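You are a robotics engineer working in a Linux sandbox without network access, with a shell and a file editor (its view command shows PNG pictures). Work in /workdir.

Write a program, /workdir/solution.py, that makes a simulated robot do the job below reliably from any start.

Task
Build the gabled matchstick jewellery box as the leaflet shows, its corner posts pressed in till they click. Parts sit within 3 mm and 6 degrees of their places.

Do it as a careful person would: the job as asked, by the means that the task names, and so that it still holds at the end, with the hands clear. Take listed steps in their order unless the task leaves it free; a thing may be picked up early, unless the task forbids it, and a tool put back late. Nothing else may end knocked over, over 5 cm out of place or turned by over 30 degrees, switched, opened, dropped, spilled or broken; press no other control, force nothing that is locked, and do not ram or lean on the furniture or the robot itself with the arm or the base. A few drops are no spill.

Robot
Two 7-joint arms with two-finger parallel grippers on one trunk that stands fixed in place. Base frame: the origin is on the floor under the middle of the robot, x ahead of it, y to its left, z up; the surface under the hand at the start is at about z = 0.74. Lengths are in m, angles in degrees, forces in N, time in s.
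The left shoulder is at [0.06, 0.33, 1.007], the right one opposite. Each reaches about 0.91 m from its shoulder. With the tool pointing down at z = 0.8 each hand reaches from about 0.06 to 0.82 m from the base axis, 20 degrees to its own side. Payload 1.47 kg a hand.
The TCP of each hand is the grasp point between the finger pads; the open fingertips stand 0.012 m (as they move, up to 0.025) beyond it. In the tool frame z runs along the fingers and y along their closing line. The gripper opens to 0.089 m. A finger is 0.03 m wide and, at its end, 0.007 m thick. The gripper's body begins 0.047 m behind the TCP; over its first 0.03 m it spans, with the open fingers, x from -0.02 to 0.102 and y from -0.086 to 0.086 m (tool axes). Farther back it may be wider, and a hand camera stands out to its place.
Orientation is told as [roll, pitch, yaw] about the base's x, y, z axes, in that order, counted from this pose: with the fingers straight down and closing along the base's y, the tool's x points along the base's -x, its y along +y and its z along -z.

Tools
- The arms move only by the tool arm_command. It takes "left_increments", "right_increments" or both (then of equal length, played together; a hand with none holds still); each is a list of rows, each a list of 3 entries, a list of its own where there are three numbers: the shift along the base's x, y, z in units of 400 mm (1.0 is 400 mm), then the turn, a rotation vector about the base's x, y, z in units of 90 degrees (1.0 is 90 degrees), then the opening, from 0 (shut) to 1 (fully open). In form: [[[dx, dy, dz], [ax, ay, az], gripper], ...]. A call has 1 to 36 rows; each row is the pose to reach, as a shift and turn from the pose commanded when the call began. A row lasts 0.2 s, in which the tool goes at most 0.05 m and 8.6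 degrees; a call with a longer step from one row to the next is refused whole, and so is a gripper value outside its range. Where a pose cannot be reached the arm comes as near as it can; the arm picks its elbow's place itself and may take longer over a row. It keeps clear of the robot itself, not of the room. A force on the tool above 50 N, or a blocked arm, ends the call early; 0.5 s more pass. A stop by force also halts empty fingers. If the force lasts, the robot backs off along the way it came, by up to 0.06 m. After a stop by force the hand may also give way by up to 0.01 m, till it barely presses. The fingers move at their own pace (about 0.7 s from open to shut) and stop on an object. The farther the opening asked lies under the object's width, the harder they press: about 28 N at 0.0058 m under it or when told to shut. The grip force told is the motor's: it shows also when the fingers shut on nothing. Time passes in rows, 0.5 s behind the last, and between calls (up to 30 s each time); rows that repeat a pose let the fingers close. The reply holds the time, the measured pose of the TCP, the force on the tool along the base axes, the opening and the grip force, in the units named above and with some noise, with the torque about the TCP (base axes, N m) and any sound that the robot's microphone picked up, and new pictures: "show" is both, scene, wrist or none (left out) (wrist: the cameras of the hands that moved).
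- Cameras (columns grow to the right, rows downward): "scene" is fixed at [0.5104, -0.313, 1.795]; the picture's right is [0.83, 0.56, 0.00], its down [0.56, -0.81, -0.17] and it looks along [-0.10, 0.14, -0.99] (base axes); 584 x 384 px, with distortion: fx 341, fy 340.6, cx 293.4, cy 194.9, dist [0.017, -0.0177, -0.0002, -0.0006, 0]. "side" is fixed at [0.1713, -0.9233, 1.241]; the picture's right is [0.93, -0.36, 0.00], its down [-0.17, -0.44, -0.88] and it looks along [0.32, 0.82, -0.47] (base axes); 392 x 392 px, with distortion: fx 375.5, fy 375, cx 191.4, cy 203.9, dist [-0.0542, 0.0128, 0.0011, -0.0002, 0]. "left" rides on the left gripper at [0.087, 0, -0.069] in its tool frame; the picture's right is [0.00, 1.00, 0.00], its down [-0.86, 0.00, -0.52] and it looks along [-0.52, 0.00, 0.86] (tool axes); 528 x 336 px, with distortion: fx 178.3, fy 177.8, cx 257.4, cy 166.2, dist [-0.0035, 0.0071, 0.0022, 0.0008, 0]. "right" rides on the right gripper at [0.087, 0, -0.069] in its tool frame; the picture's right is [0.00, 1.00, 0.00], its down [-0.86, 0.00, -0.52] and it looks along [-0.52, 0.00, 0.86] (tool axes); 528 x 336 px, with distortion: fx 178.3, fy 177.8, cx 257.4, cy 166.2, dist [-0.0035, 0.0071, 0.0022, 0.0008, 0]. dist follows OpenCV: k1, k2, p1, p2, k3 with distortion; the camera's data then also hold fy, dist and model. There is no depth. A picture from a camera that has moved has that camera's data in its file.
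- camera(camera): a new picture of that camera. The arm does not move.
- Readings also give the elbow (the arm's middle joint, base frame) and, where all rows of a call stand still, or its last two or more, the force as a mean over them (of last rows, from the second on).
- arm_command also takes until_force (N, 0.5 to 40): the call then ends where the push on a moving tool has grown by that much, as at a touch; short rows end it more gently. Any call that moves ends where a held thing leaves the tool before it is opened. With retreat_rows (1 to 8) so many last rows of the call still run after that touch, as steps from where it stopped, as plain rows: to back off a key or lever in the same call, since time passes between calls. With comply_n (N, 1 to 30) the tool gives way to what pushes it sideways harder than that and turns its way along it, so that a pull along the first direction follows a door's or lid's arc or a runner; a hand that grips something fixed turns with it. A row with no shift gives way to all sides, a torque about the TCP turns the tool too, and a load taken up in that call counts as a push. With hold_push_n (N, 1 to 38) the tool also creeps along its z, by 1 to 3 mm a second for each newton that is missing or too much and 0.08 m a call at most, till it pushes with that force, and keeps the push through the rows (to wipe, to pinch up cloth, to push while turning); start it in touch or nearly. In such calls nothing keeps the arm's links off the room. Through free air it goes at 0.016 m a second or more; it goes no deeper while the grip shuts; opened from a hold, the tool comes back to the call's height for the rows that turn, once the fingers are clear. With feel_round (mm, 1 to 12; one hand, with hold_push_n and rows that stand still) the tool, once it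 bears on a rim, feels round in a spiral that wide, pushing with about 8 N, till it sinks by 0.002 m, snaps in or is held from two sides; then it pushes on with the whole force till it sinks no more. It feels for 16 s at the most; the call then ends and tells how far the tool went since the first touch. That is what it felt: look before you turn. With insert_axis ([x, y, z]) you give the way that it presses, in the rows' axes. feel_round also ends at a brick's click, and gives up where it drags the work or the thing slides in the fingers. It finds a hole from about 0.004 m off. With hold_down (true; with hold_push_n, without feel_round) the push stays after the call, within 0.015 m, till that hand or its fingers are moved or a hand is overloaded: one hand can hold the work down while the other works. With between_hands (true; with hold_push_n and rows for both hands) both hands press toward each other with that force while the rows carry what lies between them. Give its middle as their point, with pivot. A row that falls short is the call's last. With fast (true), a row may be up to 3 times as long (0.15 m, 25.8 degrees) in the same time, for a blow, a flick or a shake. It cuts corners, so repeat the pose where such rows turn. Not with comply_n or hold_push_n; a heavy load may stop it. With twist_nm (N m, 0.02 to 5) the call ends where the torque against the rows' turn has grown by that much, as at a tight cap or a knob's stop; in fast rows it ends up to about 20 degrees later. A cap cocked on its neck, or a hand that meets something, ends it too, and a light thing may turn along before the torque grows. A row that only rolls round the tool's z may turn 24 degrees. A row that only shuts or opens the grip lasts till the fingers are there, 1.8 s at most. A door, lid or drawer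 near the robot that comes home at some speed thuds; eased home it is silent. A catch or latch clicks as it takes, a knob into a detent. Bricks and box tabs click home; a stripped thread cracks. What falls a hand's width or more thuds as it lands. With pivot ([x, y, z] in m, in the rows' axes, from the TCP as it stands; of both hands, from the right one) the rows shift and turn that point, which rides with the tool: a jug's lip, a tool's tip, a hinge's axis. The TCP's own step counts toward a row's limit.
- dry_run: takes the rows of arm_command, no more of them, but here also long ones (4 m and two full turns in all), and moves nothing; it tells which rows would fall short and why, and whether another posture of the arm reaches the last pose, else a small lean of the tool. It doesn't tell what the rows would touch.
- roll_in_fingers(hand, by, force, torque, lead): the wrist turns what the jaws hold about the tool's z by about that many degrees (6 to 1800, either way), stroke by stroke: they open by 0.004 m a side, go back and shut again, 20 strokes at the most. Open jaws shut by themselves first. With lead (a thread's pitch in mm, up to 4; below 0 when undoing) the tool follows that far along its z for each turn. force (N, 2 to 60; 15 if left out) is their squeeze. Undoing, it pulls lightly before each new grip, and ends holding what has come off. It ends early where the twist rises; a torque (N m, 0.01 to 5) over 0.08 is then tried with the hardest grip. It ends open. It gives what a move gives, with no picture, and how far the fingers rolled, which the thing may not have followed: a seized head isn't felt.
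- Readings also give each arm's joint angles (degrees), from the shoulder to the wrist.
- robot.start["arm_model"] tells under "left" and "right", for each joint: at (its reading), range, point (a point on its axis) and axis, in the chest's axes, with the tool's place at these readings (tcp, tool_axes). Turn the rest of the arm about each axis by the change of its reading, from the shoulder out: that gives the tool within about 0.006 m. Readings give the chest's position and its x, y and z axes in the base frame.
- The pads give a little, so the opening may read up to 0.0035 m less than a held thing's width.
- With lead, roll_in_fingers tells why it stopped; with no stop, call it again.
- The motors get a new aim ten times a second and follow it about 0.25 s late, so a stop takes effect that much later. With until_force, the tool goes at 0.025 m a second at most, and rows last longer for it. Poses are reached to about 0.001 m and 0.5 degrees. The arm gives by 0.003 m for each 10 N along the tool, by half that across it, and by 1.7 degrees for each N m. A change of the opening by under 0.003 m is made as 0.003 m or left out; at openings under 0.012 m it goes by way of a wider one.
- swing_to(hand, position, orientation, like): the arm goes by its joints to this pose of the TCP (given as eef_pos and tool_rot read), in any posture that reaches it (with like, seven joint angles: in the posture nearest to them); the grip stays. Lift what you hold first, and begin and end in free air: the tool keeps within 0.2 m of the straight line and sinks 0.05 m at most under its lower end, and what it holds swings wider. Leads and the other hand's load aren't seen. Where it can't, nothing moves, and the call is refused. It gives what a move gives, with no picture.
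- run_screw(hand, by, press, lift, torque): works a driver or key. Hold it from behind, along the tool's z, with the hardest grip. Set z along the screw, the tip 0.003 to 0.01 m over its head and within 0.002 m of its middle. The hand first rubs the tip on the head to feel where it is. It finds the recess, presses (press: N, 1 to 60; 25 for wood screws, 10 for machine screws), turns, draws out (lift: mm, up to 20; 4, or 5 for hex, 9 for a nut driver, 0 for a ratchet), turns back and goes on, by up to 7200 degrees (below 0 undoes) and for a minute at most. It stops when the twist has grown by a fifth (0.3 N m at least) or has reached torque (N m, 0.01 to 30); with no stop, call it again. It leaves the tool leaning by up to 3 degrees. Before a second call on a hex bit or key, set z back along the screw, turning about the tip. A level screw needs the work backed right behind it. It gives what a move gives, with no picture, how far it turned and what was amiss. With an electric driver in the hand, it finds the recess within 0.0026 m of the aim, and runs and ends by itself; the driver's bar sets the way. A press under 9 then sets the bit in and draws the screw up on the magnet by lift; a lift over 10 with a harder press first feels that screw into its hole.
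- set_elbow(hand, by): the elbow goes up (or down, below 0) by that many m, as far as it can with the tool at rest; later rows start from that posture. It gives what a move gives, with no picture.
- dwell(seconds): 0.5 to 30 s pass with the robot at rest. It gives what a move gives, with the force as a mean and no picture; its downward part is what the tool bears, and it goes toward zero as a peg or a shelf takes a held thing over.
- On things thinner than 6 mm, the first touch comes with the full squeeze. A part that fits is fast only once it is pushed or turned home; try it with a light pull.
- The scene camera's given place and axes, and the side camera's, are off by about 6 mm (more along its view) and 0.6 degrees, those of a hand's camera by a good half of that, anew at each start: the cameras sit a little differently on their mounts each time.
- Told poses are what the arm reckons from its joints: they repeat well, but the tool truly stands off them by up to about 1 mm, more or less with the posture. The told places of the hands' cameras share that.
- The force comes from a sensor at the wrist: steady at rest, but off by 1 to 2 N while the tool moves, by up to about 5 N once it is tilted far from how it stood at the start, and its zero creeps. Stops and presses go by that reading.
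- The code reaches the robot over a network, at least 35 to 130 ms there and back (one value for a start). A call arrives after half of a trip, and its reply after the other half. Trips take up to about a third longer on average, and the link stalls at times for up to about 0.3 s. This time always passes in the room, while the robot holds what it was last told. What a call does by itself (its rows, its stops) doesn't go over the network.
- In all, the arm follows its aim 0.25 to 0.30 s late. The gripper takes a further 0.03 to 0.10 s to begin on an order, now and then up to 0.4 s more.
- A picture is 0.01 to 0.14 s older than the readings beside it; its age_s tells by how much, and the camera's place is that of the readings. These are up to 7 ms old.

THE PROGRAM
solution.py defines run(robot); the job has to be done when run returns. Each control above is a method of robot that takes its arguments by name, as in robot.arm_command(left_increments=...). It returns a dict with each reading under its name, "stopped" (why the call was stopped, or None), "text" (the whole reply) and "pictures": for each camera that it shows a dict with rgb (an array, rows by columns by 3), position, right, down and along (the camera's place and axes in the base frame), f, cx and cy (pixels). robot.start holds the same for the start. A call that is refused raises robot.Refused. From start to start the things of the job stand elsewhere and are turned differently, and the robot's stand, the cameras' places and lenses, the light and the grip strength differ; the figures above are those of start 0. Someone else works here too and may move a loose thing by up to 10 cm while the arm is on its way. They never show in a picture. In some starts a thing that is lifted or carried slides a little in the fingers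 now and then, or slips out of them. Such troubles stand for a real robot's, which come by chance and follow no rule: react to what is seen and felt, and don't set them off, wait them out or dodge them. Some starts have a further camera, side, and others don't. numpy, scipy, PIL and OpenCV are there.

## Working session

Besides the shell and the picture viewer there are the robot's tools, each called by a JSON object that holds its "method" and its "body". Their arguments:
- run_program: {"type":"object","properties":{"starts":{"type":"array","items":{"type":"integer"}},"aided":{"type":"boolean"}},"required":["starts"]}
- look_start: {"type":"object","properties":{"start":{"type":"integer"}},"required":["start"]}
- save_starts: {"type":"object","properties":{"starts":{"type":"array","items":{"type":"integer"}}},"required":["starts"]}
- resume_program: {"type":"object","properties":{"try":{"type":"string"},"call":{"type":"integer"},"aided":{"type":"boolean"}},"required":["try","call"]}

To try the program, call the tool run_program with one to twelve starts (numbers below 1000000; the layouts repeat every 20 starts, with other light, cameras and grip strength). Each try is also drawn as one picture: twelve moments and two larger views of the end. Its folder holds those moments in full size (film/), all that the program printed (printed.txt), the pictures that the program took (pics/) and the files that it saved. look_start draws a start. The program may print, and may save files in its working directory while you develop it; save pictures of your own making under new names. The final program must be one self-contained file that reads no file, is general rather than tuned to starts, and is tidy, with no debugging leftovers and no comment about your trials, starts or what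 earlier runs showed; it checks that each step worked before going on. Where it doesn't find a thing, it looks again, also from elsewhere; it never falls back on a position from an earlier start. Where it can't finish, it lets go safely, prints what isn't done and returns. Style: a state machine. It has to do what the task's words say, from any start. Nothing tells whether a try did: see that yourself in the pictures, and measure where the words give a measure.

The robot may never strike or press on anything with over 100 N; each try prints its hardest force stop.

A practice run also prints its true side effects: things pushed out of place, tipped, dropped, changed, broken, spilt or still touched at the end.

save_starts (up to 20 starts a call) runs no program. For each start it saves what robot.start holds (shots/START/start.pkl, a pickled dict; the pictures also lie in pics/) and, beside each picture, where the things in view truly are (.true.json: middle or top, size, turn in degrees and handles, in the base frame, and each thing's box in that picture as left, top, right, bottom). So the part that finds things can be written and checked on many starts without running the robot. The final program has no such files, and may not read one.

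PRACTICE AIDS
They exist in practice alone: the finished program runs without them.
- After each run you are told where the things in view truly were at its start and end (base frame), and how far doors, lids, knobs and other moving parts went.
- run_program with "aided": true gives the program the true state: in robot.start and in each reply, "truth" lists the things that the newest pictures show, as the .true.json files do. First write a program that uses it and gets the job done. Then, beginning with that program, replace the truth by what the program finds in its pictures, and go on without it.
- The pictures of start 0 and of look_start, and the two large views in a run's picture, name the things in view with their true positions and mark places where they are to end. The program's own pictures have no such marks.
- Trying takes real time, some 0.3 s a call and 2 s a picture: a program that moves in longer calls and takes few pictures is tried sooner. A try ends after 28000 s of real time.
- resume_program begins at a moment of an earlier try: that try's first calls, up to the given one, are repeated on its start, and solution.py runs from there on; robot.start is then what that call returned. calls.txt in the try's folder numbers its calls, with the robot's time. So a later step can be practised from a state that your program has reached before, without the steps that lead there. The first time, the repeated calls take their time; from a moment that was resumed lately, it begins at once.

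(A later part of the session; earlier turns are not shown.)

```bash
cd /workdir && cat src/47_grasp.py src/48_shove.py
```

```text
# --------------------------------------------------------------------------
# Choosing a grip that works both where a part lies and where it is to go.
# --------------------------------------------------------------------------

BROAD = 52


class Grips:
    """The ways to take a kind of part: tool poses in its frame, with their widths and costs."""

    def __init__(self, kind):
        entries = []
        for number, (axis, region, aim) in enumerate(kind.pinches):
            closing, one, two = np.roll(np.eye(3), -axis, 0)
            width = np.ptp(region.corners[:, axis])
            depths = np.arange(-3, 12, 0.75) if width > BROAD else np.arange(-6, 25, 1.5)
            shifts = np.array(list(itertools.product(range(-12, 13, 3), depths)))
            face = aim + np.mgrid[-45:45, -45:45].reshape(2, -1).T @ np.array([one, two])
            face = face[region.holds(face)] - aim
            ample = min(len(face), 350 if width > BROAD else 600)
            off_centre = np.linalg.norm((np.array(aim) - kind.pinches[0][2])[:2])
            for angle, flip in itertools.product(range(0, 360, 10), (1, -1)):
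                along = turn(closing * angle) @ one
                axes = np.column_stack([np.cross(flip * closing, along), flip * closing, along])
                across, depth = (face @ axes)[:, ::2].T[:, None] - shifts.T[:, :, None]
                pad = (np.abs(across) < 14.5) & (depth < -0.5) & (depth > -33)
                area = pad.sum(1)
                drift = np.linalg.norm(pad @ face / np.maximum(area, 1)[:, None], axis=1)
                cost = 4 * np.log(ample / np.clip(area, 1, ample)) + drift / 6
                cost += np.abs(shifts[:, 0]) / 20 + off_centre / 20 + 4 * (width > BROAD)
                for k in np.flatnonzero(area > 0.16 * ample):
                    tool = pose(aim + axes @ (shifts[k, 0], 0, shifts[k, 1] - gripper(width).tip), axes)
                    entries.append((cost[k], tool, width, number * 1000 + (angle + 1) * flip))
        entries.sort(key=lambda entry: entry[0])
        columns = [np.array(column) for column in zip(*entries)]
        free = by_width(columns[2], lambda rows, width: ~kind.holds(
            carry_all(columns[1][rows], gripper(width + 3.5).tips), 1.0).any(1))
        self.costs, self.tools, self.widths, self.groups = [column[free] for column in columns]


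grips_of = functools.cache(Grips)


def by_width(widths, test):
    """Runs a test on the rows of each width in turn."""
    passed = np.zeros(len(widths), bool)
    for width in np.unique(widths):
        passed[widths == width] = test(widths == width, width)
    return passed


def upward(kind, frame):
    """The way out for a part at this pose: square to the side that it rests on."""
    ways = np.vstack([(frame @ kind.likes)[:, :3, :3] @ rest[2] for rest in kind.rests])
    best = ways[ways[:, 2].argmax()]
    return best if 0.75 < best[2] < 0.998 else EZ


class Berth:
    """A part at a pose among the other things: which grips leave room for the gripper there, and reach it."""

    PLAYS = (16, 11, 7)

    def __init__(self, kind, frame, relief, lift, way=EZ):
        self.kind, self.grips, self.frames = kind, grips_of(kind), frame @ kind.likes
        self.around, self.lift, self.way = relief, lift, way
        level = pose(rotation=turn(unit(np.cross(way, EZ)) * np.degrees(np.arccos(way[2]))))
        self.level = placed(*frame[:2, 3], 2 * BOARD_HEIGHT) @ level @ pose(-frame[:3, 3])
        self.alone = Relief([Body(kind, self.level @ frame)])
        self.leans = np.degrees(np.arccos(np.clip(-self.frames[:, 2, :3] @ self.grips.tools[:, :3, 2].T, -1, 1)))
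        self.usable = (self.leans < 95) & (np.abs(way @ self.frames[:, :3, :3] @ self.grips.tools[:, :3, 1].T) < 0.32)
        like, grip = np.nonzero(self.usable)
        tools = self.frames[like] @ self.grips.tools[grip]
        self.usable[like, grip] = by_width(self.grips.widths[grip], lambda rows, width: (
            (relief.under(tools[rows], gripper(width + 1).tips, 1) > (0 if width > BROAD else 1.2))
            & self.clear(tools[rows], gripper(width + 8).tips, 2, 1.2)))

    def clear(self, tools, points, margin, headroom):
        """At which tool poses these points of the gripper stay clear, there and on the way there."""
        least = self.alone.under(self.level @ tools, points, margin)
        for back in (0, 12, 30) if self.way[2] < 1 else (0,):
            least = np.minimum(least, self.around.under(pose(self.way * back) @ tools, points, margin))
        return least > headroom

    def play(self, tools, widths):
        """How much wider than the part the fingers can be opened at each pose; 0 where they do not fit."""
        plays = np.zeros(len(tools))
        for play in self.PLAYS:
            todo = np.flatnonzero(plays == 0)
            plays[todo] = play * by_width(widths[todo], lambda rows, width: (
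                self.clear(tools[todo[rows]], gripper(width + play).fingers, 2, 1)
                & self.clear(tools[todo[rows]], gripper(width + play).bulk, 6, 3)))
        return plays

    def rate(self, hands, chosen, max_lean):
        """For each hand and grip, the cheapest way there: cost, pose of the part, joints and opening."""
        like, grip = np.nonzero(self.usable[:, chosen] & (self.leans[:, chosen] < max_lean))
        grip = chosen[grip]
        tools = self.frames[like] @ self.grips.tools[grip]
        plays = self.play(tools, self.grips.widths[grip])
        costs = (self.leans[like, grip] / 35) ** 2 + (self.PLAYS[0] - plays) / 10
        ways = {}
        for hand in hands:
            wrists = np.linalg.norm(tools[:, :3, 3] - 250 * tools[:, :3, 2] - hand.chain.shoulder, axis=1)
            rows = np.flatnonzero((plays > 0) & (wrists < 760))
            if not len(rows):
                continue
            joints, good = hand.chain.solve(tools[rows])
            lifted, rises = hand.chain.solve(raised(tools[rows], self.lift), joints, 8)
            room = np.minimum(hand.chain.room(joints), hand.chain.room(lifted))
            good &= rises & (room > 3) & (self.around.under_arm(hand.chain, joints) > 0)
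            totals = costs[rows] + (np.maximum(30 - room, 0) / 14) ** 2
            for k in sorted(np.flatnonzero(good), key=lambda k: -totals[k]):
                row = rows[k]
                ways[hand, grip[row]] = (totals[k], self.frames[like[row]], joints[k],
                                         self.grips.widths[grip[row]] + plays[row])
        return ways


class Plan:
    """A hand and a grip, with the part's pose, the joints and the opening at both ends."""

    def __init__(self, hand, grips, index, here, there):
        self.hand, self.grip, self.width = hand, grips.tools[index], grips.widths[index]
        self.key = (hand.name, grips.groups[index])
        self.cost = grips.costs[index] + here[0] + there[0] + np.abs(here[2] - there[2]).max() / 300
        self.pick, self.pick_joints, self.pick_opening = here[1:]
        self.put, self.put_joints, self.put_opening = there[1:]


def shortlist(berths, max_lean, tries):
    """Of the grips that may suit all these berths, a few from each direction."""
    groups = berths[0].grips.groups
    chosen = np.flatnonzero(np.all([(b.usable & (b.leans < max_lean)).any(0) for b in berths], 0))
    ranks = np.zeros(len(chosen), int)
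    for group in np.unique(groups[chosen]):
        rows = groups[chosen] == group
        ranks[rows] = np.arange(rows.sum())
    return chosen[np.isin(ranks, np.arange(tries) * np.arange(2, tries + 2))]


def direct(hands, source, target, banned):
    """The cheapest plan by which one hand takes a part from one berth to another, in a list, or None."""
    for max_lean, tries, enough in ((22, 3, 5), (52, 4, 8), (95, 12, np.inf)):
        here = source.rate(hands, shortlist((source, target), max_lean, tries), max_lean)
        there = target.rate({hand for hand, _ in here}, np.array(sorted({grip for _, grip in here}), int), max_lean)
        plans = [Plan(hand, source.grips, grip, here[hand, grip], there[hand, grip])
                 for hand, grip in there if (hand, grip) in here]
        best = min((plan for plan in plans if plan.key not in banned), key=lambda plan: plan.cost, default=None)
        if best and best.cost < enough:
            return [best]
    return None


RELAY_PLAY, RELAY_BACK = 18, 140


def stays_clear(tools, width, shape, margin):
    """At which poses an open gripper can come in along its fingers without touching the shape."""
    points = np.vstack([gripper(width + RELAY_PLAY).fingers[::3], gripper(width + RELAY_PLAY).bulk[::2]])
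    sweep = np.vstack([points - back * EZ for back in (0, 12, 30, 60)])
    return ~shape.holds(carry_all(tools, sweep), margin).any(1)


def meeting(hands, tools, relief):
    """A pose of a part in the air where both hands reach their grips on it, and their joints; or None."""
    rotations = Rotation.random(1500, random_state=0).as_matrix()
    ease = sum(rotations @ tool[:3, 2] @ unit(np.array([0.35, -0.65 * hand.side, -0.65]))
               for hand, tool in zip(hands, tools))
    middle = np.mean([tool[:3, 3] for tool in tools], 0)
    frames = np.array([pose((x, 0, z) - rotation @ middle, rotation) for z in (900, 980, 1050)
                       for rotation in rotations[np.argsort(-ease)[:40]] for x in (400, 480)])
    good, near, far = np.ones(len(frames), bool), [], []
    for hand, tool in zip(hands, tools):
        joints, reached = hand.chain.solve(frames @ tool)
        drawn, leaves = hand.chain.solve(frames @ tool @ placed(z=-RELAY_BACK), joints, 12)
        good &= reached & leaves & (np.minimum(hand.chain.room(joints), hand.chain.room(drawn)) > 6)
        good &= (relief.under(frames @ tool, gripper(60).bulk, 12) > 50) & (relief.under_arm(hand.chain, joints) > 0)
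        near.append(joints)
        far.append(drawn)
    for k in np.flatnonzero(good):
        close, away = [[hand.chain.balls(q[k], 60) for hand, q in zip(hands, postures)] for postures in (near, far)]
        arms = [hand.chain.balls(joints[k]) for hand, joints in zip(hands, near)]
        if all(apart(arms[a], close[b]) > 0 and apart(away[a], close[b]) > 10 for a, b in ((0, 1), (1, 0))):
            return frames[k], near[0][k], near[1][k]
    return None


def relay(hands, source, target, banned):
    """Two plans: one hand picks the part up and holds it out, the other takes it on; or None."""
    kind, grips = source.kind, source.grips
    here, there = [berth.rate(hands, shortlist([berth], 52, 6), 52) for berth in (source, target)]
    pairs = []
    for giver, first in sorted(here, key=lambda key: here[key][0] + grips.costs[key[1]])[:60]:
        seconds = np.array([grip for hand, grip in there if hand is not giver], int)
        if (giver.name, grips.groups[first]) in banned or not len(seconds):
            continue
        taker = hands[giver is hands[0]]
        grip, width = grips.tools[first], grips.widths[first]
        for like in kind.likes[::1 + len(kind.likes) // 5] if stays_clear(grip[None], width, kind, 0)[0] else ():
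            tools = like @ grips.tools[seconds]
            free = by_width(grips.widths[seconds], lambda rows, other: (
                stays_clear(inverse(grip) @ tools[rows], other, gripper(width + RELAY_PLAY / 2), 6)
                & stays_clear(tools[rows], other, kind, 0)))
            pairs += [(here[giver, first][0] + there[taker, second][0] + grips.costs[[first, second]].sum(),
                       giver, taker, first, second, like) for second in seconds[free]]
    for _, giver, taker, first, second, like in sorted(pairs, key=lambda pair: pair[0])[:90:3]:
        met = meeting((giver, taker), (grips.tools[first], like @ grips.tools[second]), source.around)
        if met:
            held_out = (0, met[0], met[1], grips.widths[first] + RELAY_PLAY)
            taken = (0, met[0] @ like, met[2], grips.widths[second] + RELAY_PLAY)
            return [Plan(giver, grips, first, here[giver, first], held_out),
                    Plan(taker, grips, second, taken, there[taker, second])]
    return None


def free_places(kind, relief):
    """Poses in which a part could be put down on the mat, the usual way up first."""
    radius = np.linalg.norm(kind.high - kind.low) / 2
    room = relief.room(np.abs(relief.heights - BOARD_HEIGHT) < 0.5)
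    cells = np.argwhere(room[::10, ::10] > 0.55 * radius) * 10
    if not len(cells):
        return
    merit = 8 * np.minimum(room[tuple(cells.T)] - radius, 40) - np.linalg.norm(cells + Relief.ORIGIN - (450, 0), axis=1)
    spot = cells[merit.argmax()] + Relief.ORIGIN
    for rest, yaw in itertools.product(kind.rests[kind.rack is not None:], (0, 90, 180, 270, 45, 135, 225, 315)):
        rotation = turn(EZ * yaw) @ rest
        frame = pose(np.r_[spot - rotation[:2] @ kind.middle, BOARD_HEIGHT - (kind.corners @ rotation[2]).min()], rotation)
        if relief.under(frame[None], kind.skin, 6)[0] > -0.5:
            yield frame


# --------------------------------------------------------------------------
# Pushing a part that cannot be gripped where it lies.
# --------------------------------------------------------------------------

PUSHERS = [turn(lean) @ pointing(yaw) for lean in (EY * 0, EY * -20, EX * 20, EX * -20, EY * 20, EY * -40)
           for yaw in (90, 270, 0, 180)]


def freer_places(hands, part, relief, board):
    """Level shifts along which the part runs free and stays on the table; those that end best come first."""
    def outside(points):
        return np.maximum(np.abs(carry(inverse(board.pose), points)[:, :2]) - (180, 570), 0).max()

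    def sunk(points):
        return np.mean(relief.headroom(points, 0) < -2.5)

    core = carry(part.pose, part.kind.core)
    flats = [relief.room(np.abs(relief.heights - level) < 0.5) for level in (TABLE_HEIGHT, BOARD_HEIGHT)]
    open_air = relief.room(relief.heights < BOARD_HEIGHT + 35)
    options = []
    for heading in range(0, 360, 15):
        for shift in np.outer(range(15, 230, 15), turn(EZ * heading) @ EX):
            points = core + shift
            if sunk(points) > sunk(core) + 0.02 or outside(points) > outside(core) + 3:
                break
            cells = relief.cells(points)
            reach = min(np.linalg.norm((part.middle + shift - hand.chain.shoulder)[:2]) for hand in hands)
            merit = 2 * max(np.mean(np.minimum(flat[cells] / 15, 1)) for flat in flats)
            merit += min(open_air[cells].min() / 80, 1) - max(reach - 580, 0) / 80 - np.linalg.norm(shift) / 400
            options.append((merit, shift))
    return [shift for _, shift in sorted(options, key=lambda option: -option[0])]


def shoves(hands, part, relief, board):
    """Ways to push the part to a freer place with shut fingers: hand, tool poses at both ends, joints, shift."""
    shut, skin, with_part = gripper(0), carry(part.pose, part.kind.skin), Relief([part], relief)
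    for shift in freer_places(hands, part, relief, board)[:60]:
        way = unit(shift)
        heading = np.column_stack([way, np.cross(EZ, way), EZ])
        ahead, aside, _ = ((skin - part.middle) @ heading).T
        rear = ahead[np.abs(aside) < 10].min(initial=0)
        flank = skin[(np.abs(aside) < 10) & (ahead < rear + 8), 2].max(initial=0)
        for pusher, back in itertools.product(PUSHERS, (13, 23)):
            axes = heading @ pusher
            tips = shut.tips @ axes.T
            start = part.middle + way * (rear - back) - axes[:, 2] * shut.tip
            path = np.array([pose(start + way * s, axes) for s in np.linspace(0, back - 8 + way @ shift, 25)])
            path[:, 2, 3] += max(1.5 - relief.under(path, shut.fingers, 2).min(), 4 - relief.under(path, shut.bulk, 6).min())
            if (path[0, 2, 3] + tips[:, 2].min() > flank - 2.5
                    or with_part.under(path[:1], np.vstack([shut.fingers, shut.bulk]), 1)[0] < 0.5):
                continue
            for hand in sorted(hands, key=lambda h: np.linalg.norm(start - h.chain.shoulder)):
                first, reached = hand.chain.solve(path[0])
                joints, good = hand.chain.solve(np.r_[path[::6], [raised(path[0], 60), raised(path[-1], 60)]], first)
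                if (reached[0] and good.all() and hand.chain.room(joints).min() > 5
                        and relief.under_arm(hand.chain, joints).min() > 0):
                    yield hand, path[0], path[-1], first[0], shift
```

```bash
cd /workdir && cat src/50_world.py
```

```text
# --------------------------------------------------------------------------
# What the robot knows of its table, and how it looks and moves about there.
# --------------------------------------------------------------------------

VIEW_SPREAD = np.array([1, 1, 1, 0.15, 0.15, 0.15])
KIT = ((LID, 1), (BASE, 1), (ROOF, 2), (LONG_WALL, 2), (END_WALL, 2), (GABLE, 2), (POST, 4), (CUSHION, 1),
       (DISH, 2), (RIDGE, 1), (FINIAL, 2))


def green_patch(views):
    """The pose of the board from the green of its mat, or None if that is not all in view."""
    cell = 4
    grid = np.moveaxis(np.mgrid[100:1100:cell, -800:800:cell, BOARD_HEIGHT:BOARD_HEIGHT + 1], 0, -1)[:, :, 0]
    green = np.zeros(grid.shape[:2], bool)
    for view in views:
        places, depth = view.project(grid)
        r, g, b = np.moveaxis(view.colours(places), -1, 0)
        green |= (depth > 0) & view.inside(places) & (g > 1.25 * r + 4) & (g > 1.05 * b)
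    green = ndimage.binary_opening(green)
    labels, count = ndimage.label(ndimage.maximum_filter(green, 50))
    if not count:
        return None
    largest = green & (labels == np.bincount(labels[green]).argmax())
    centre, size, yaw = cv2.minAreaRect(grid[largest][:, :2].astype(np.float32))
    if np.abs(np.sort(size) - (320, 820)).max() > 35:
        return None
    return placed(*centre, BOARD_HEIGHT, (yaw + 90 * (size[0] > size[1]) + 90) % 180 - 90)


class World:
    def __init__(self, robot):
        self.robot = robot
        self.hands = [Hand(robot, "left"), Hand(robot, "right")]
        self.board = self.table = None
        self.racks, self.built, self.loose = [], [], []

    @property
    def scene(self):
        return [self.table, self.board] + self.racks + self.built + self.loose if self.board else []

    def other(self, hand):
        return self.hands[hand is self.hands[0]]

    def relief(self, without=None, spaces=(LEAFLET_SPACE,)):
        bodies = [body for body in self.scene[1:] if body is not without]
        return Relief(bodies + [Body(space, self.board.pose) for space in spaces if self.board])

    def airspace(self):
        """The relief to look about over: higher while a part is missing, which may lie on top of anything."""
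        return self.relief().heaped(65 if self.missing() else 0)

    def picture(self, camera):
        mounts = {hand.name: hand.mount for hand in self.hands}
        view = View(self.robot.camera(camera=camera)["pictures"][camera], mounts.get(camera, np.eye(4)))
        view.hands = [Body(gripper(hand.width).from_camera if hand.name == camera else gripper(hand.width), hand.tool)
                      for hand in self.hands]
        return view

    def travel(self, hand, goal, joints, relief):
        """Lifts the hand, swings it over and lowers it to the goal; False if there is no such way."""
        other = self.other(hand)
        if other.load:
            relief = Relief([Body(other.load.kind, other.seen @ other.in_hand)], relief)
        stops = hand.load and route(hand, other, relief.heaped(12), goal, joints)
        stops = stops or route(hand, other, relief, goal, joints)
        if stops is None:
            return False
        if gap(stops[0][0], hand.tool)[0] > 3:
            hand.glide(stops[0][0])
        try:
            for stop in stops[1:]:
                hand.swing(*stop)
        except self.robot.Refused:
            return False
        if gap(goal, hand.aim)[0] > 1:
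            hand.glide(goal)
        return True

    def cleared(self, hand, tool):
        """The tool pose, raised till the hand and its load are above the things beside them."""
        return raised(tool, max(15 - self.relief(spaces=()).under(tool[None], hand.outline(), 12)[0], 0))

    def hover(self, hand, tool, joints):
        """Goes to the tool pose, or as far above it as is clear, in a posture near these joints."""
        tool = self.cleared(hand, tool)
        return self.travel(hand, tool, hand.chain.solve(tool, joints)[0][0], self.relief())

    def lift_clear(self, hand):
        """Raises the hand till it and its load are above the things beside them."""
        sunk = -self.relief(spaces=()).under(hand.tool[None], hand.outline(), 12)[0]
        hand.withdraw(np.clip(sunk + 12, 15, 130) + max(hand.force[2], 0) / 1.5)

    def take_up(self, hand, tools, relief, beside=None):
        """Goes to the first of these tool poses that is free and within reach."""
        other = self.other(hand)
        obstacle = other.chain.balls(other.joints if beside is None else beside, other.width)
        tools = tools[relief.under(tools, hand.outline(), 12) > 14]
        for batch in np.split(tools, range(40, len(tools), 40))[:8] if len(tools) else ():
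            joints, good = hand.chain.solve(batch)
            good &= (hand.chain.room(joints) > 6) & (relief.under_arm(hand.chain, joints) > 0)
            good &= apart(hand.chain.balls(joints, hand.width), obstacle) > 5
            if any(self.travel(hand, batch[k], joints[k], relief) for k in np.flatnonzero(good)[:3]):
                return True
        return False

    def park(self, hand):
        spots = np.array([pose((x, hand.side * 540, 1070), pointing(180 + hand.side * 35)) for x in (300, 360)])
        return (gap(hand.tool, spots[0])[0] < 70 or self.take_up(hand, spots, self.airspace())
                or self.take_up(hand, spots, self.relief()))

    def back_off(self, hand):
        """Moves a hand that is hemmed in a short way to where it has more room."""
        other, relief, options = self.other(hand), self.relief(spaces=()), []
        obstacle = other.chain.balls(other.joints, other.width)
        for way in itertools.product((-1, 0, 1), (-1, 0, 1), (0.1, 1)):
            tools = np.array([pose(unit(np.array(way)) * length) @ hand.tool for length in range(0, 61, 10)])
            joints, good = hand.chain.solve(tools, hand.joints)
            rooms = np.array([relief.under(tools, hand.outline(), 6), relief.under_arm(hand.chain, joints) + 20,
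                              apart(hand.chain.balls(joints, hand.width), obstacle), 3 * hand.chain.room(joints)])
            if good.all() and np.all(rooms >= np.minimum(rooms[:, :1], 10)):
                options.append((np.minimum(rooms[:, -1], 80).sum(), tools[-1]))
        if options:
            hand.glide(max(options, key=lambda option: option[0])[1], stride=15)

    def make_way(self, hand):
        """Parks the other hand, and this one first if it stands in the way."""
        other = self.other(hand)
        for _ in range(3):
            if self.park(other) or self.park(hand) and self.park(other):
                return
            self.back_off(other)
            self.back_off(hand)
        raise Hitch(f"the {other.name} hand found no way aside")

    def look_down(self, hand, spot, yaw, height, relief):
        """A view from straight above a spot, or from as near to that as the arm gets."""
        inward = unit((hand.chain.shoulder - spot) * (1, 1, 0))
        options = sorted(itertools.product((0, 40, 80, 130, 200), (0, 40, 80, 130), (0, 25, -25, 50, -50, 90, -90)),
                         key=lambda o: o[0] + o[1] + abs(o[2]))
        tools = []
        for back, rise, swerve in options:
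            axes = pointing(yaw + swerve, 24)
            tools.append(pose(spot + inward * back + EZ * (height + rise) - axes @ hand.camera[:3, 3], axes))
        if not self.take_up(hand, np.array(tools), relief):
            return None
        hand.set_opening(0)
        hand.settle()
        return self.picture(hand.name)

    def find_board(self):
        for hand in self.hands:
            self.make_way(hand)
        views = [self.picture("scene")]
        frame = green_patch(views)
        for hand in self.hands:
            if frame is None:
                views.append(self.look_down(hand, np.array([500, hand.side * 200, BOARD_HEIGHT]), 180, 450, self.airspace()))
                self.make_way(self.other(hand))
                frame = green_patch([view for view in views if view])
        if frame is None:
            raise Hitch("the board was not found")
        if self.board is None:
            self.board, self.table = Body(PLAIN_BOARD, frame), Body(TABLE_TOP, frame)
        elif np.any(np.array(gap(frame, self.board.pose)) > (20, 3)):
            move = frame @ inverse(self.board.pose)
            for body in self.scene:
                body.pose = move @ body.pose

    def tour(self, shift):
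        """Views of the whole board, with each hand's camera fitted to them."""
        relief = Relief([Body(UNSEEN_SPACE, self.board.pose)], self.airspace())
        views = {}
        for hand in self.hands:
            self.make_way(hand)
            stations = ((-170, 400, -20), (50, 400, 30), (80, 230, -30), (60, 70, -70), (-140, 70, -20), (-150, 240, 40))
            taken = [self.look_down(hand, carry(self.board.pose, (x + shift, hand.side * (y - shift), 0)),
                                    180 + hand.side * yaw, 240, relief) for x, y, yaw in stations]
            views[hand] = [view for view in taken if view]
        return self.calibrate(views)

    def close_ups(self, spot):
        """Views of a spot from three sides."""
        relief = self.airspace()
        spot = spot - EZ * max(self.relief().headroom(spot, 12) - 15, 0)
        for hand in sorted(self.hands, key=lambda h: np.linalg.norm(spot - h.chain.shoulder)):
            self.make_way(hand)
            toward = spot - hand.chain.shoulder
            yaw = np.degrees(np.arctan2(toward[1], toward[0]))
            taken = [self.look_down(hand, spot + turn(EZ * yaw) @ (x, y, 0), 180 + yaw, 160, relief)
                     for x, y in ((0, 70), (-80, 0), (0, -70))]
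            views = [view for view in taken if view]
            if len(views) > 1:
                self.locate(views)
                return views
        return []

    def calibrate(self, views):
        """Fits the place of the board, and that of each camera on its hand, to the outline and grid of the mat."""
        every = sum(views.values(), [])
        mounts = [Unknown(taken, (3, 3, 3, 0.4, 0.4, 0.4)) for taken in views.values()]
        stand = Unknown(self.scene, (10, 10, 0.3, 0.02, 0.02, 1), self.board.pose)
        for self.board.shape, reaches in ((PLAIN_BOARD, (20, 12, 6)), (BOARD, (4, 3, 2))):
            fit(every, [self.board], self.scene, mounts + [stand], reaches)
        for hand, mount in zip(views, mounts):
            hand.mount = hand.mount @ twist(mount.step)
        for view in every:
            fit([view], [self.board], self.scene, [Unknown([view], VIEW_SPREAD / 2)], (2, 2))
        return every

    def locate(self, views, held=(), movable=()):
        """Fits the views to the board and the box; returns the unknowns and the matches."""
        unknowns = [Unknown([view], VIEW_SPREAD) for view in views] + list(movable)
        matches = fit(views, [self.board] + self.built, self.scene + list(held), unknowns, (4, 2.5, 1.5))
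        share, count = support(matches, self.board)
        if count > 40 and share < 0.35:
            raise Lost("the board is not where it was")
        return unknowns, matches

    def look(self, hands, movable=()):
        """Views from these hands where they stand, with the unknowns and matches that place them."""
        reply = self.robot.dwell(seconds=0.5)
        for hand in self.hands:
            hand.read(reply)
            hand.check_load()
            if hand.load:
                hand.load.pose = hand.seen @ hand.in_hand
        views = [self.picture(hand.name) for hand in hands]
        unknowns, matches = self.locate(views, [hand.load for hand in self.hands if hand.load], movable)
        self.note(hands, views)
        return views, unknowns, matches

    @staticmethod
    def note(hands, views):
        for hand, view in zip(hands, views):
            hand.shift = view.pose @ inverse(view.told @ hand.mount)

    def follow_load(self, hand, views, wide, drops=range(-3, 13, 3)):
        """Tries out whether the load has slid or, unless it is held firmly, turned in the fingers."""
        part, pads = hand.load, pose(EZ * (gripper(hand.width).tip - 10))
        down = unit(-hand.tool[2, :3] * (1, 0, 1))
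        firm = hand.firm and not wide
        guesses = [(drop, 0, 0) for drop in drops] + [(0, 4, 0), (0, -4, 0), (0, 0, 4), (0, 0, -4)] * (not firm)
        if wide:
            guesses = itertools.product(drops, (-4, 0, 4), range(-16, 17, 4))
        spread = np.hypot(FIRM, np.r_[1.5 * down, 0, 0, 0]) if firm else SLID
        trials = []
        for drop, aside, spin in guesses:
            slide = pads @ pose(down * drop + np.cross(EY, down) * aside, turn(EY * spin)) @ inverse(pads)
            part.pose = hand.seen @ slide @ hand.gripped
            matches = fit(views, [part], self.scene + [part], [Unknown([part], spread, hand.seen)], (3, 1.5))
            in_hand = inverse(hand.seen) @ part.pose
            shifts = carry(in_hand, part.kind.corners) - carry(hand.gripped, part.kind.corners)
            moved = abs(shifts.mean(0) @ down) > 3 if firm else np.abs(shifts).max() > 1.8
            if firm:
                in_hand = pose(down * (shifts.mean(0) @ down)) @ hand.gripped
            trials.append((evidence(matches, part) - 12 * moved, support(matches, part)[0], moved, in_hand))
        _, share, moved, in_hand = max(trials, key=lambda trial: trial[0])
        unmoved = max([trial[1] for trial in trials if not trial[2]], default=0)
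        if share < 0.42 and max(drops) < 15:
            self.follow_load(hand, views, not firm, range(-3, 25, 3))
        elif moved and share > np.clip(unmoved + 0.25 * hand.firm, 0.45, 0.6):
            TRACE("slid", step_of(in_hand @ inverse(hand.gripped)), share, wide, max([t[:2] for t in trials if not t[2]], default=(0, 0)), max(t[0] for t in trials))
            hand.gripped, hand.in_hand, hand.firm = in_hand, in_hand, firm

    def measure_load(self, hand, watchers, carrier, wide):
        """Finds how the load lies in the fingers, and how the box and the load's carrier stand beneath it."""
        part = hand.load
        movable = [Unknown(self.built, (0.4, 0.4, 0.02, 0.02, 0.02, 0.15), self.built[0].pose)]
        if carrier in self.built[1:]:
            movable.append(Unknown([carrier], (0.3, 0.3, 0.1, 0.1, 0.1, 0.2)))
        views, unknowns, settled = self.look(watchers, movable)
        self.follow_load(hand, views, wide)
        part.pose = hand.seen @ hand.gripped
        slide = Unknown([part], FIRM if hand.firm else SLID, hand.seen)
        slide.advance(step_of(hand.in_hand @ inverse(hand.gripped)))
        matches = fit(views, [part], self.scene + [part], unknowns + [slide], (3, 2, 1.5), settled)
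        self.note(watchers, views)
        hand.in_hand = inverse(hand.seen) @ part.pose
        TRACE("measure", views, part, matches + settled, slide)

    def refit(self, part, views, guesses):
        """Fits a part from each of these poses and keeps the best; returns the share and number of its edge samples."""
        trials = []
        for part.pose in guesses:
            matches = fit(views, [part], self.scene, [Unknown([part], FREE / 3, pose(part.middle))], (4, 2.5, 1.5))
            trials.append((evidence(matches, part) + 12 * (not trials), support(matches, part)[0],
                           sum(len(match["edge"]) for match in matches), part.pose))
        _, share, count, part.pose = max(trials, key=lambda trial: trial[0])
        return share, count

    def watch(self, worker, goal, anew):
        """Brings the other hand's camera to where it sees the load go down to the goal; if anew, to another place."""
        observer, load = self.other(worker), worker.load
        points = carry(raised(goal, load.kind.stroke + 3), load.kind.core[:60])
        points = points[np.argsort(points[:, 2])[:30]]
        spot = points.mean(0)
        tool = worker.tool_for(raised(goal, load.kind.stroke + 3))
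        relief = self.relief()
        options = []
        for azimuth, elevation, distance in itertools.product(range(0, 360, 20), (15, 28, 40, 52), (175, 210, 260)):
            back = turn(EZ * azimuth) @ turn(EY * -elevation) @ EX
            eye = spot + back * distance
            sights = points + (eye - points) * np.linspace(0.03, 0.8, 40)[:, None, None]
            hidden = (relief.headroom(sights, 1) < 0) | gripper(worker.width).holds(carry(inverse(tool), sights))
            merit = (1.1 - hidden.any(0).mean()) * (0.25 + abs(back @ tool[:3, 1])) / distance
            if anew and np.linalg.norm(eye - carry(observer.tool, observer.camera[:3, 3])) < 90:
                merit /= 3
            for roll in (0, 45, -45):
                right = unit(np.cross(EZ, back))
                axes = np.column_stack([right, np.cross(right, back), -back]) @ turn(EZ * roll) @ turn(EX * -8)
                options.append((merit * (1 - abs(roll) / 400), pose(eye, axes) @ inverse(observer.camera)))
        tools = np.array([tool for _, tool in sorted(options, key=lambda option: -option[0])])
        tools = tools[np.linalg.norm(tools[:, :3, 3] - 250 * tools[:, :3, 2] - observer.chain.shoulder, axis=1) < 720]
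        postures = worker.chain.solve(np.array([worker.tool, worker.tool_for(goal), raised(worker.tool, 40)]),
                                      worker.joints)[0]
        observer.set_opening(0)
        around = Relief([Body(load.kind, frame) for frame in (goal, worker.seen @ worker.in_hand)], relief)
        return self.take_up(observer, tools, around, postures)

    def take_stock(self, views, centre, reach, efforts, hints):
        """Within reach of the centre, checks the loose parts and looks for all that are missing."""
        for part in [part for part in self.loose if np.all(np.abs(part.middle - centre)[:2] < reach)]:
            before = part.pose
            share = confirm(views, [part], self.scene, FLAT / 3 if part.flat else FREE / 3, (2, 2))
            if share < 0.55:
                part.pose = before
                if share + gain(views, part, self.scene) < 0.75:
                    self.loose.remove(part)
                    hints = hints + [part]
        if not self.missing():
            return
        hints = [hint for hint in hints if np.all(np.abs(hint.middle - centre)[:2] < reach)]
        levels = self.relief(spaces=()).levels(centre, reach) if max(efforts) else [TABLE_HEIGHT, BOARD_HEIGHT]
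        top = max([max(levels) + 100] + [hint.corners[:, 2].max() + 30 for hint in hints])
        volume = Volume(views, np.r_[centre[:2] - reach, TABLE_HEIGHT - 3], np.r_[centre[:2] + reach, top])
        for body in self.scene[2:]:
            volume.claim(body)
        for effort in efforts:
            for kind, count in self.missing():
                proposed = proposals(kind, count, volume, levels, effort, hints)
                for part, *rack in find(kind, count, proposed, views, self.scene, self.relief(spaces=())):
                    (self.built if kind is BASE else self.loose).append(part)
                    part.vague = np.max(reach) > 200 and (kind is FINIAL or not part.flat)
                    self.racks += [r for r in rack if all(gap(r.pose, known.pose)[0] > 15 for known in self.racks)]
                    for body in [part] + rack:
                        volume.claim(body)

    def rack_of(self, part):
        """The rack that the part stands in, in a list."""
        return [rack for rack in self.racks if rack.shape is part.kind.rack and part.flat
                and gap(rack.pose, part.pose)[0] < 3]

    def missing(self):
        known = self.built + self.loose + [hand.load for hand in self.hands if hand.load]
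        counts = [(kind, count - sum(part.kind is kind for part in known)) for kind, count in KIT]
        return [(kind, count) for kind, count in counts if count > 0]
```

```bash
cd /workdir && cat src/60_builder.py
```

```text
# --------------------------------------------------------------------------
# The state machine.
# --------------------------------------------------------------------------

SEARCH = 0.75 * np.array([(0, 0), (0, 0), (1, 0), (-1, 0), (0, 1), (0, -1), (0, 0), (1, 1), (-1, -1), (1, -1), (-1, 1),
                          (2, 0), (-2, 0), (0, 2), (0, -2)])
CHAMFERED = (POST, DISH, CUSHION)
MOST_HITCHES, MOST_SURVEYS, MOST_LOOKS = 24, 8, 14


class Job:
    """One part on its way to a seat or, with no seat, to a place where it is put down."""

    def __init__(self, part, plans, seat, carrier):
        self.part, self.plans = part, plans
        self.cost = sum(plan.cost for plan in plans)
        self.watchers, self.clicks = [], 0
        self.head_for(seat, carrier, plans[-1].put, part.kind.stroke if seat else 0)

    def head_for(self, seat, carrier, frame, stroke):
        self.seat, self.carrier, self.place, self.stroke = seat, carrier, inverse(carrier.pose) @ frame, stroke
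        self.attempts = self.hitches = 0

    @property
    def plan(self):
        return self.plans[0]

    @property
    def hand(self):
        return self.plan.hand

    @property
    def goal(self):
        return self.carrier.pose @ self.place

    @property
    def height(self):
        """How far the held part is above its place."""
        return (carry(self.hand.seen @ self.hand.in_hand, self.part.kind.middle) - carry(self.goal, self.part.kind.middle))[2]


class Builder:
    """Each state is a method that returns the next one."""

    def __init__(self, robot):
        self.world = World(robot)
        self.steps = [list(step) for step in LEAFLET]
        self.job = self.spot = self.stuck = None
        self.banned, self.hints = set(), []
        self.hitches = self.surveys = self.looks = 0
        self.board_lost = self.checked = False

    def run(self):
        state = self.survey
        while state:
            try:
                state = state()
            except (Hitch, self.world.robot.Refused) as hitch:
                print(f"Hitch: {hitch}.")
                self.hitches += 1
                self.board_lost |= isinstance(hitch, Lost)
                state = self.recover if self.hitches < MOST_HITCHES else self.give_up

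    def survey(self):
        """Looks over the whole board, from other places each time."""
        world = self.world
        self.surveys += 1
        if self.surveys > MOST_SURVEYS:
            return self.give_up
        world.find_board()
        views = world.tour((-30, 0, 30)[self.surveys % 3])
        self.board_lost = False
        world.take_stock(views, world.board.pose[:3, 3], np.array([225, 530]), range(min(self.surveys, 3)), self.likely())
        return self.survey if world.missing() and self.surveys < 2 else self.choose

    def inspect(self):
        """Looks closely round a spot for the parts that are missing, and whether those on the lid have moved."""
        world = self.world
        self.looks += 1
        if self.looks > MOST_LOOKS:
            return self.give_up
        views = world.close_ups(self.spot)
        for _ in range(2 if views else 0):
            world.take_stock(views, self.spot, np.array([135, 135]), (1, 2), self.likely())
            if not self.unseat(views):
                break
        return self.survey if world.missing() else self.choose

    def likely(self):
        """Where missing parts are looked for first: where they last were, and in the seats that are next."""
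        seats = self.next_seats() if self.world.built else []
        return self.hints + [Part(seat.kind, self.frame_of(seat)) for seat in seats]

    def next_seats(self):
        return next((step for step in self.steps if step), [])

    def unseat(self, views):
        """Takes the first step whose part on the lid has left its seat as undone, and all later ones."""
        world = self.world
        for part in world.built[1:]:
            if part.seat.carrier is BASE or np.linalg.norm((part.middle - self.spot)[:2]) > 135:
                continue
            before = part.pose
            share, count = world.refit(part, views, [before])
            if count > 15 and (share < 0.35 or not self.sits(part, part.seat, 3)):
                print(f"The {part.kind.name} has left its place.")
                undone = [other for other in world.built[1:] if other is part or other.seat.step > part.seat.step]
                for other in undone:
                    world.built.remove(other)
                    self.steps[other.seat.step].append(other.seat)
                self.hints = self.hints + undone
                return True
            part.pose = before
        return False

    def sits(self, part, seat, tolerance):
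        distance, angle = astray(part, self.frame_of(seat))
        return distance < tolerance and angle < 2 * tolerance

    def accept(self, part, seat):
        """Counts a part as built in."""
        if seat.carrier is BASE and part.kind is not LID:
            part.pose = self.frame_of(seat)
        else:
            part.pose = min(part.pose @ part.kind.likes, key=lambda frame: gap(frame, self.frame_of(seat))[1])
        part.seat = seat
        self.world.loose.remove(part)
        self.world.built.append(part)
        self.steps[seat.step].remove(seat)
        self.banned.clear()
        self.job, self.hints = None, []
        return self.choose

    def choose(self):
        """Picks the next part, its seat, the hand and the grip."""
        world, seats = self.world, self.next_seats()
        if not seats:
            return self.finish if self.checked else self.check
        parts = [part for part in world.loose if any(part.kind is seat.kind for seat in seats)]
        if not parts or not world.built:
            return self.survey
        for part, seat in itertools.product(parts, seats):
            if part.vague:
                return self.doubt(part)
            if part.kind is seat.kind and part.kind is not POST and self.sits(part, seat, 2.8):
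                return self.accept(part, seat)
        seats = sorted(seats, key=lambda seat: (seat.kind is CUSHION, -self.frame_of(seat)[0, 3]))
        seats = [seat for seat in seats if any(part.kind is seat.kind for part in parts)]
        in_the_way = [part for part in parts if not part.flat or gap(part.pose, world.built[0].pose)[0] < 130]
        in_the_way.sort(key=lambda part: -part.middle[2])
        pairs = itertools.product(in_the_way[:1], seats) if in_the_way else itertools.product(parts, seats[:1])
        pairs = [(part, seat) for part, seat in pairs if part.kind is seat.kind]
        self.job = self.job_for(pairs, direct) or self.detour(pairs)
        if self.job is None:
            self.stuck = pairs[0][0]
            return self.shove
        self.job.part.pose = self.job.plan.pick
        self.checked = False
        return self.approach

    def doubt(self, part):
        """Forgets where a part lies, so that it is looked for anew."""
        self.world.loose.remove(part)
        self.spot, self.job = part.middle, None
        self.hints = self.hints[-2:] + [part]
        return self.inspect

    def shove(self):
        """Pushes a part that cannot be gripped where it lies to where there is more room round it."""
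        world, part = self.world, self.stuck
        self.banned.clear()
        ways = shoves(world.hands, part, world.relief(part, ()), world.board)
        for hand, start, end, joints, shift in itertools.islice(ways, 8):
            world.make_way(hand)
            hand.set_opening(0)
            if world.hover(hand, raised(start, 25), joints):
                TRACE("shove", hand.name, part.kind.name, part.middle, shift, start[:3, 2])
                world.look([hand])
                start, end = inverse(hand.shift) @ start, inverse(hand.shift) @ end
                if hand.glide(raised(start, 20), start, stride=4.5, rest=1, until_force=5):
                    hand.glide(end, stride=4.5, until_force=6)
                    part.pose = pose(unit(shift) * max(np.linalg.norm(shift) - gap(hand.tool, end)[0], 0)) @ part.pose
                    hand.glide(pose(-4 * unit(shift)) @ hand.aim, stride=2)
                world.lift_clear(hand)
                break
        return self.doubt(part)

    def carrier_of(self, seat):
        return next(part for part in self.world.built if part.kind is seat.carrier)

    def frame_of(self, seat):
        return self.carrier_of(seat).pose @ seat.place

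    def berths(self, part, seat, spaces):
        relief = self.world.relief(part, spaces)
        return (Berth(part.kind, part.pose, relief, 35, upward(part.kind, part.pose)),
                Berth(part.kind, self.frame_of(seat), relief, part.kind.stroke + 20))

    def job_for(self, pairs, planner):
        """The cheapest job that brings one of these parts to its seat, well away from the leaflet if it can."""
        for spaces in ((LEAFLET_SPACE,), ()):
            options = [(part, planner(self.world.hands, *self.berths(part, seat, spaces), self.banned), seat)
                       for part, seat in pairs]
            jobs = [Job(part, plans, seat, self.carrier_of(seat)) for part, plans, seat in options if plans]
            if jobs:
                return min(jobs, key=lambda job: job.cost)
        return None

    def detour(self, pairs):
        """A job for a part that lies awkwardly: to be put down on the way, to change hands, or both."""
        return self.stopover(*pairs[0], direct) or self.job_for(pairs[:1], relay) or self.stopover(*pairs[0], relay)

    def stopover(self, part, seat, planner):
        hands = self.world.hands
        source, target = self.berths(part, seat, ())
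        for frame in free_places(part.kind, source.around):
            stop = Berth(part.kind, frame, source.around, 35)
            plans = direct(hands, source, stop, self.banned)
            if plans and planner(hands, stop, target, ()):
                return Job(part, plans, None, self.world.board)
        return None

    def approach(self):
        """Brings the open fingers over the part and checks that it is still there."""
        world, part, plan, hand = self.world, self.job.part, self.job.plan, self.job.hand
        world.make_way(hand)
        hand.set_opening(plan.pick_opening)
        if not world.hover(hand, pose(upward(part.kind, part.pose) * 25) @ part.pose @ plan.grip, plan.pick_joints):
            self.banned.add(plan.key)
            return self.choose
        views = world.look([hand])[0]
        before, racks = part.pose, world.rack_of(part)
        spread = FLAT / 6 if racks else FLAT / 2 if part.flat else FREE / 4
        share = confirm(views, [part] + racks, world.scene, spread, (5, 3, 2))
        colours = gain(views, part, world.scene)
        TRACE("pick", views, part, share, before, colours)
        if share + 0.5 * colours > 0.65 and astray(part, before)[0] < 5:
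            return self.grasp
        part.pose = before
        return self.grasp if self.looks > 1 and colours > -0.1 else self.doubt(part)

    def grasp(self):
        """Goes down round the part, closes and lifts it."""
        world, job, part, plan, hand = self.world, self.job, self.job.part, self.job.plan, self.job.hand
        tool = inverse(hand.shift) @ part.pose @ plan.grip
        above = pose(upward(part.kind, part.pose) * 25) @ tool
        self.banned.add(plan.key)
        if not hand.glide(raised(above, max(hand.aim[2, 3] - above[2, 3] - 3, 0)), above, tool, stride=4.5, rest=1,
                          until_force=7):
            raise Hitch(f"the fingers met something beside the {part.kind.name}")
        hand.hold(part, plan, part.flat and plan.width < BROAD)
        self.banned.remove(plan.key)
        world.loose.remove(part)
        plan.pick, job.clicks = part.pose, hand.clicks
        hand.glide(pose(upward(part.kind, part.pose) * 16) @ hand.aim, stride=4, until_force=20)
        return self.hand_over if len(job.plans) > 1 else self.carry

    def hand_over(self):
        """Holds the part out for the other hand, which takes it on."""
        world, job, (first, second) = self.world, self.job, self.job.plans
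        giver, taker, part = first.hand, second.hand, job.part
        if not world.travel(giver, first.put @ first.grip, first.put_joints, world.relief()):
            raise Hitch(f"there is no way to hold the {part.kind.name} out")
        giver.shift = taker.shift = np.eye(4)
        part.pose = giver.tool @ giver.in_hand @ inverse(first.put) @ second.pick
        tool = part.pose @ second.grip
        ready = tool @ placed(z=-RELAY_BACK)
        taker.set_opening(second.pick_opening)
        if not world.travel(taker, ready, taker.chain.solve(ready, second.pick_joints)[0][0], world.relief()):
            raise Hitch(f"the other hand cannot get to the {part.kind.name}")
        giver.settle()
        taker.glide(tool @ placed(z=-45), stride=20)
        try:
            if not taker.glide(tool, stride=4.5, rest=1, until_force=5):
                raise Hitch(f"the other hand met the {part.kind.name}")
            taker.hold(part, second, False)
        except Hitch:
            taker.glide(ready, stride=15)
            raise
        job.plans = [second]
        job.clicks = taker.clicks
        giver.let_go(first.put_opening)
        giver.glide(giver.aim @ placed(z=-RELAY_BACK), stride=15)
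        return self.carry

    def carry(self):
        """Takes the part to above its place and brings the other camera there."""
        world, job, hand = self.world, self.job, self.job.hand
        over = raised(job.goal, job.stroke + 10) @ inverse(hand.in_hand)
        if gap(world.cleared(hand, over), hand.tool)[0] > 25:
            world.make_way(hand)
            if not world.hover(hand, over, job.plan.put_joints):
                raise Hitch(f"there is no way over for the {job.part.kind.name}")
        job.watchers = [hand] + [world.other(hand)] * world.watch(hand, job.goal, job.attempts > 0)
        return self.align

    def align(self):
        """Brings the part just over the mouth of its place, a little to one side if it did not go in before."""
        world, job, hand, kind = self.world, self.job, self.job.hand, self.job.part.kind
        for look in range(4):
            world.measure_load(hand, job.watchers, job.carrier, look == 0 and job.attempts % 5 == 1)
            offset = turn(EZ * np.degrees(np.arctan2(*job.carrier.pose[1::-1, 0]))) @ np.r_[SEARCH[job.attempts], 0]
            mouth = pose(offset) @ raised(job.goal, job.stroke + 2.5)
            miss = np.abs(job.part.corners - carry(mouth, kind.corners)).max(0)
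            if miss[:2].max() > 0.35 or miss[2] > 1.5:
                tool = hand.tool_for(mouth)
                if hand.aim[2, 3] > tool[2, 3] + 6:
                    hand.glide(raised(tool, hand.aim[2, 3] - tool[2, 3]))
                    hand.glide(raised(tool, 6), stride=4.5, until_force=6)
                hand.poise(tool)
            if miss.max() < 2.5:
                break
        return self.insert

    def sink(self):
        """Lowers the part, feeling its way at the mouth and near the bottom; True if it rests in its place."""
        job, hand = self.job, self.job.hand
        steps = itertools.chain((4, 2, 3), itertools.repeat(3))
        while job.height > -4:
            before = job.height
            if 12 < before < job.stroke - 5:
                free = hand.lower(before - 4, 4, until_force=8, comply_n=3, rest=1)
            else:
                free = hand.lower(next(steps), 1, rest=1, until_force=8)
            TRACE("insert", hand, job.height)
            if not free or hand.touching or job.height > before - 0.2:
                break
        return job.height < min(max(job.stroke / 2, 2), 15) + 12 * (job.seat is None)

    def insert(self):
        """Lowers the part into its place; if it sticks, eases it in or lifts it for another attempt."""
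        job, hand = self.job, self.job.hand
        hand.tare()
        home = self.sink()
        if job.part.kind in CHAMFERED or job.height < job.stroke - 8:
            for options in (dict(comply_n=3), dict(feel_round=2.5))[:1 + (job.part.kind in CHAMFERED)]:
                if not home:
                    before = job.height
                    hand.bear_down(10, 8, **options)
                    hand.ease()
                    TRACE("insert", hand, job.height)
                    home = job.height < before - 2.5 and self.sink()
        if home:
            return self.release
        hand.withdraw(job.stroke + 4 - job.height + max(hand.force[2], 0) / 2)
        job.attempts += 1
        if job.attempts == len(SEARCH):
            job.hitches = 3
            raise Hitch(f"the {job.part.kind.name} did not go in")
        return self.carry if job.attempts % 6 == 0 else self.align

    def release(self):
        """Lets go and lifts the hand clear."""
        world, job, hand = self.world, self.job, self.job.hand
        hand.ease()
        world.loose.append(job.part)
        hand.let_go(job.plan.put_opening)
        world.lift_clear(hand)
        if job.seat is None:
            return self.doubt(job.part)
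        return self.press if job.part.kind is POST and hand.clicks == job.clicks else self.verify

    def press(self):
        """Presses on the top of the post with the shut fingertips till it clicks."""
        job, hand = self.job, self.job.hand
        tips = gripper(0).tips @ hand.seen[:3, :3].T
        lowest = tips[tips[:, 2] < tips[:, 2].min() + 2.5].mean(0)
        tool = inverse(hand.shift) @ pose(carry(job.goal, EZ * POST.high[2]) - lowest, hand.seen[:3, :3])
        hand.glide(raised(tool, max(hand.aim[2, 3] - tool[2, 3], 15)), opening=0, rest=2)
        hand.tare()
        if not hand.glide(raised(tool, 5), stride=3, rest=1, until_force=5):
            raise Hitch("the post is not in its socket")
        for _ in range(16):
            hand.lower(6 if hand.force[2] < 25 else 3, 1.5, comply_n=3)
            TRACE("press", hand.force, hand.tool[2, 3] - tool[2, 3])
            if hand.clicks > job.clicks or hand.force[2] > 40 or hand.tool[2, 3] < tool[2, 3] - 4:
                break
        self.world.lift_clear(hand)
        if hand.clicks == job.clicks:
            raise Hitch("the post did not click")
        return self.verify

    def verify(self):
        """Checks that the part sits in its seat."""
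        world, job, part = self.world, self.job, self.job.part
        views = world.look(job.watchers)[0]
        share, _ = world.refit(part, views, [job.goal, part.pose, raised(job.goal, 4), raised(job.goal, job.stroke)])
        TRACE("verify", views, part, share, job.goal, 0)
        if part.kind is not POST and (share < 0.3 or not self.sits(part, job.seat, 2.4)):
            raise Hitch(f"the {part.kind.name} does not sit in its place")
        self.looks = 0
        return self.accept(part, job.seat)

    def check(self):
        """Looks the finished box over."""
        self.spot, self.checked = self.carrier_of(LEAFLET[-1][0]).middle, True
        return self.inspect

    def recover(self):
        """After a hitch: goes on with a part that is still held, or puts it back; else looks for it."""
        world, job = self.world, self.job
        for hand in world.hands:
            hand.settle()
            hand.tare()
        if job is None:
            return self.survey
        hand, part = job.hand, job.part
        if hand.holding:
            job.hitches += 1
            if job.hitches > 2 and job.seat is None:
                return self.abandon
            if job.hitches > 2 or len(job.plans) > 1:
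                self.banned.add(job.plan.key)
                job.plan.put_joints, job.plan.put_opening, job.plans = job.plan.pick_joints, job.plan.pick_opening, [job.plan]
                job.head_for(None, world.board, job.plan.pick, 12)
            world.lift_clear(hand)
            return self.carry
        if hand.load:
            hand.let_go(job.plan.pick_opening)
            world.loose.append(part)
        world.lift_clear(hand)
        if self.board_lost:
            return self.survey
        return self.doubt(part) if part in world.loose else self.choose

    def abandon(self):
        """Sets a held part down on whatever lies beneath it."""
        world, hand, part = self.world, self.job.hand, self.job.part
        hand.lower(hand.tool[2, 3] - TABLE_HEIGHT, 4.5, until_force=4)
        world.loose.append(part)
        hand.let_go(self.job.plan.pick_opening)
        world.lift_clear(hand)
        return self.doubt(part)

    def give_up(self):
        """Lets go safely and tells what is not done."""
        try:
            if self.job and self.job.hand.holding:
                self.abandon()
            self.finish()
        except (Hitch, self.world.robot.Refused) as hitch:
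            print(f"Hitch: {hitch}.")
        print("Not done:", ", ".join(seat.kind.name for step in self.steps for seat in step) or "the last check")

    def finish(self):
        """Takes the hands clear."""
        for hand in self.world.hands:
            self.world.make_way(hand)


def run(robot):
    Builder(robot).run()
```

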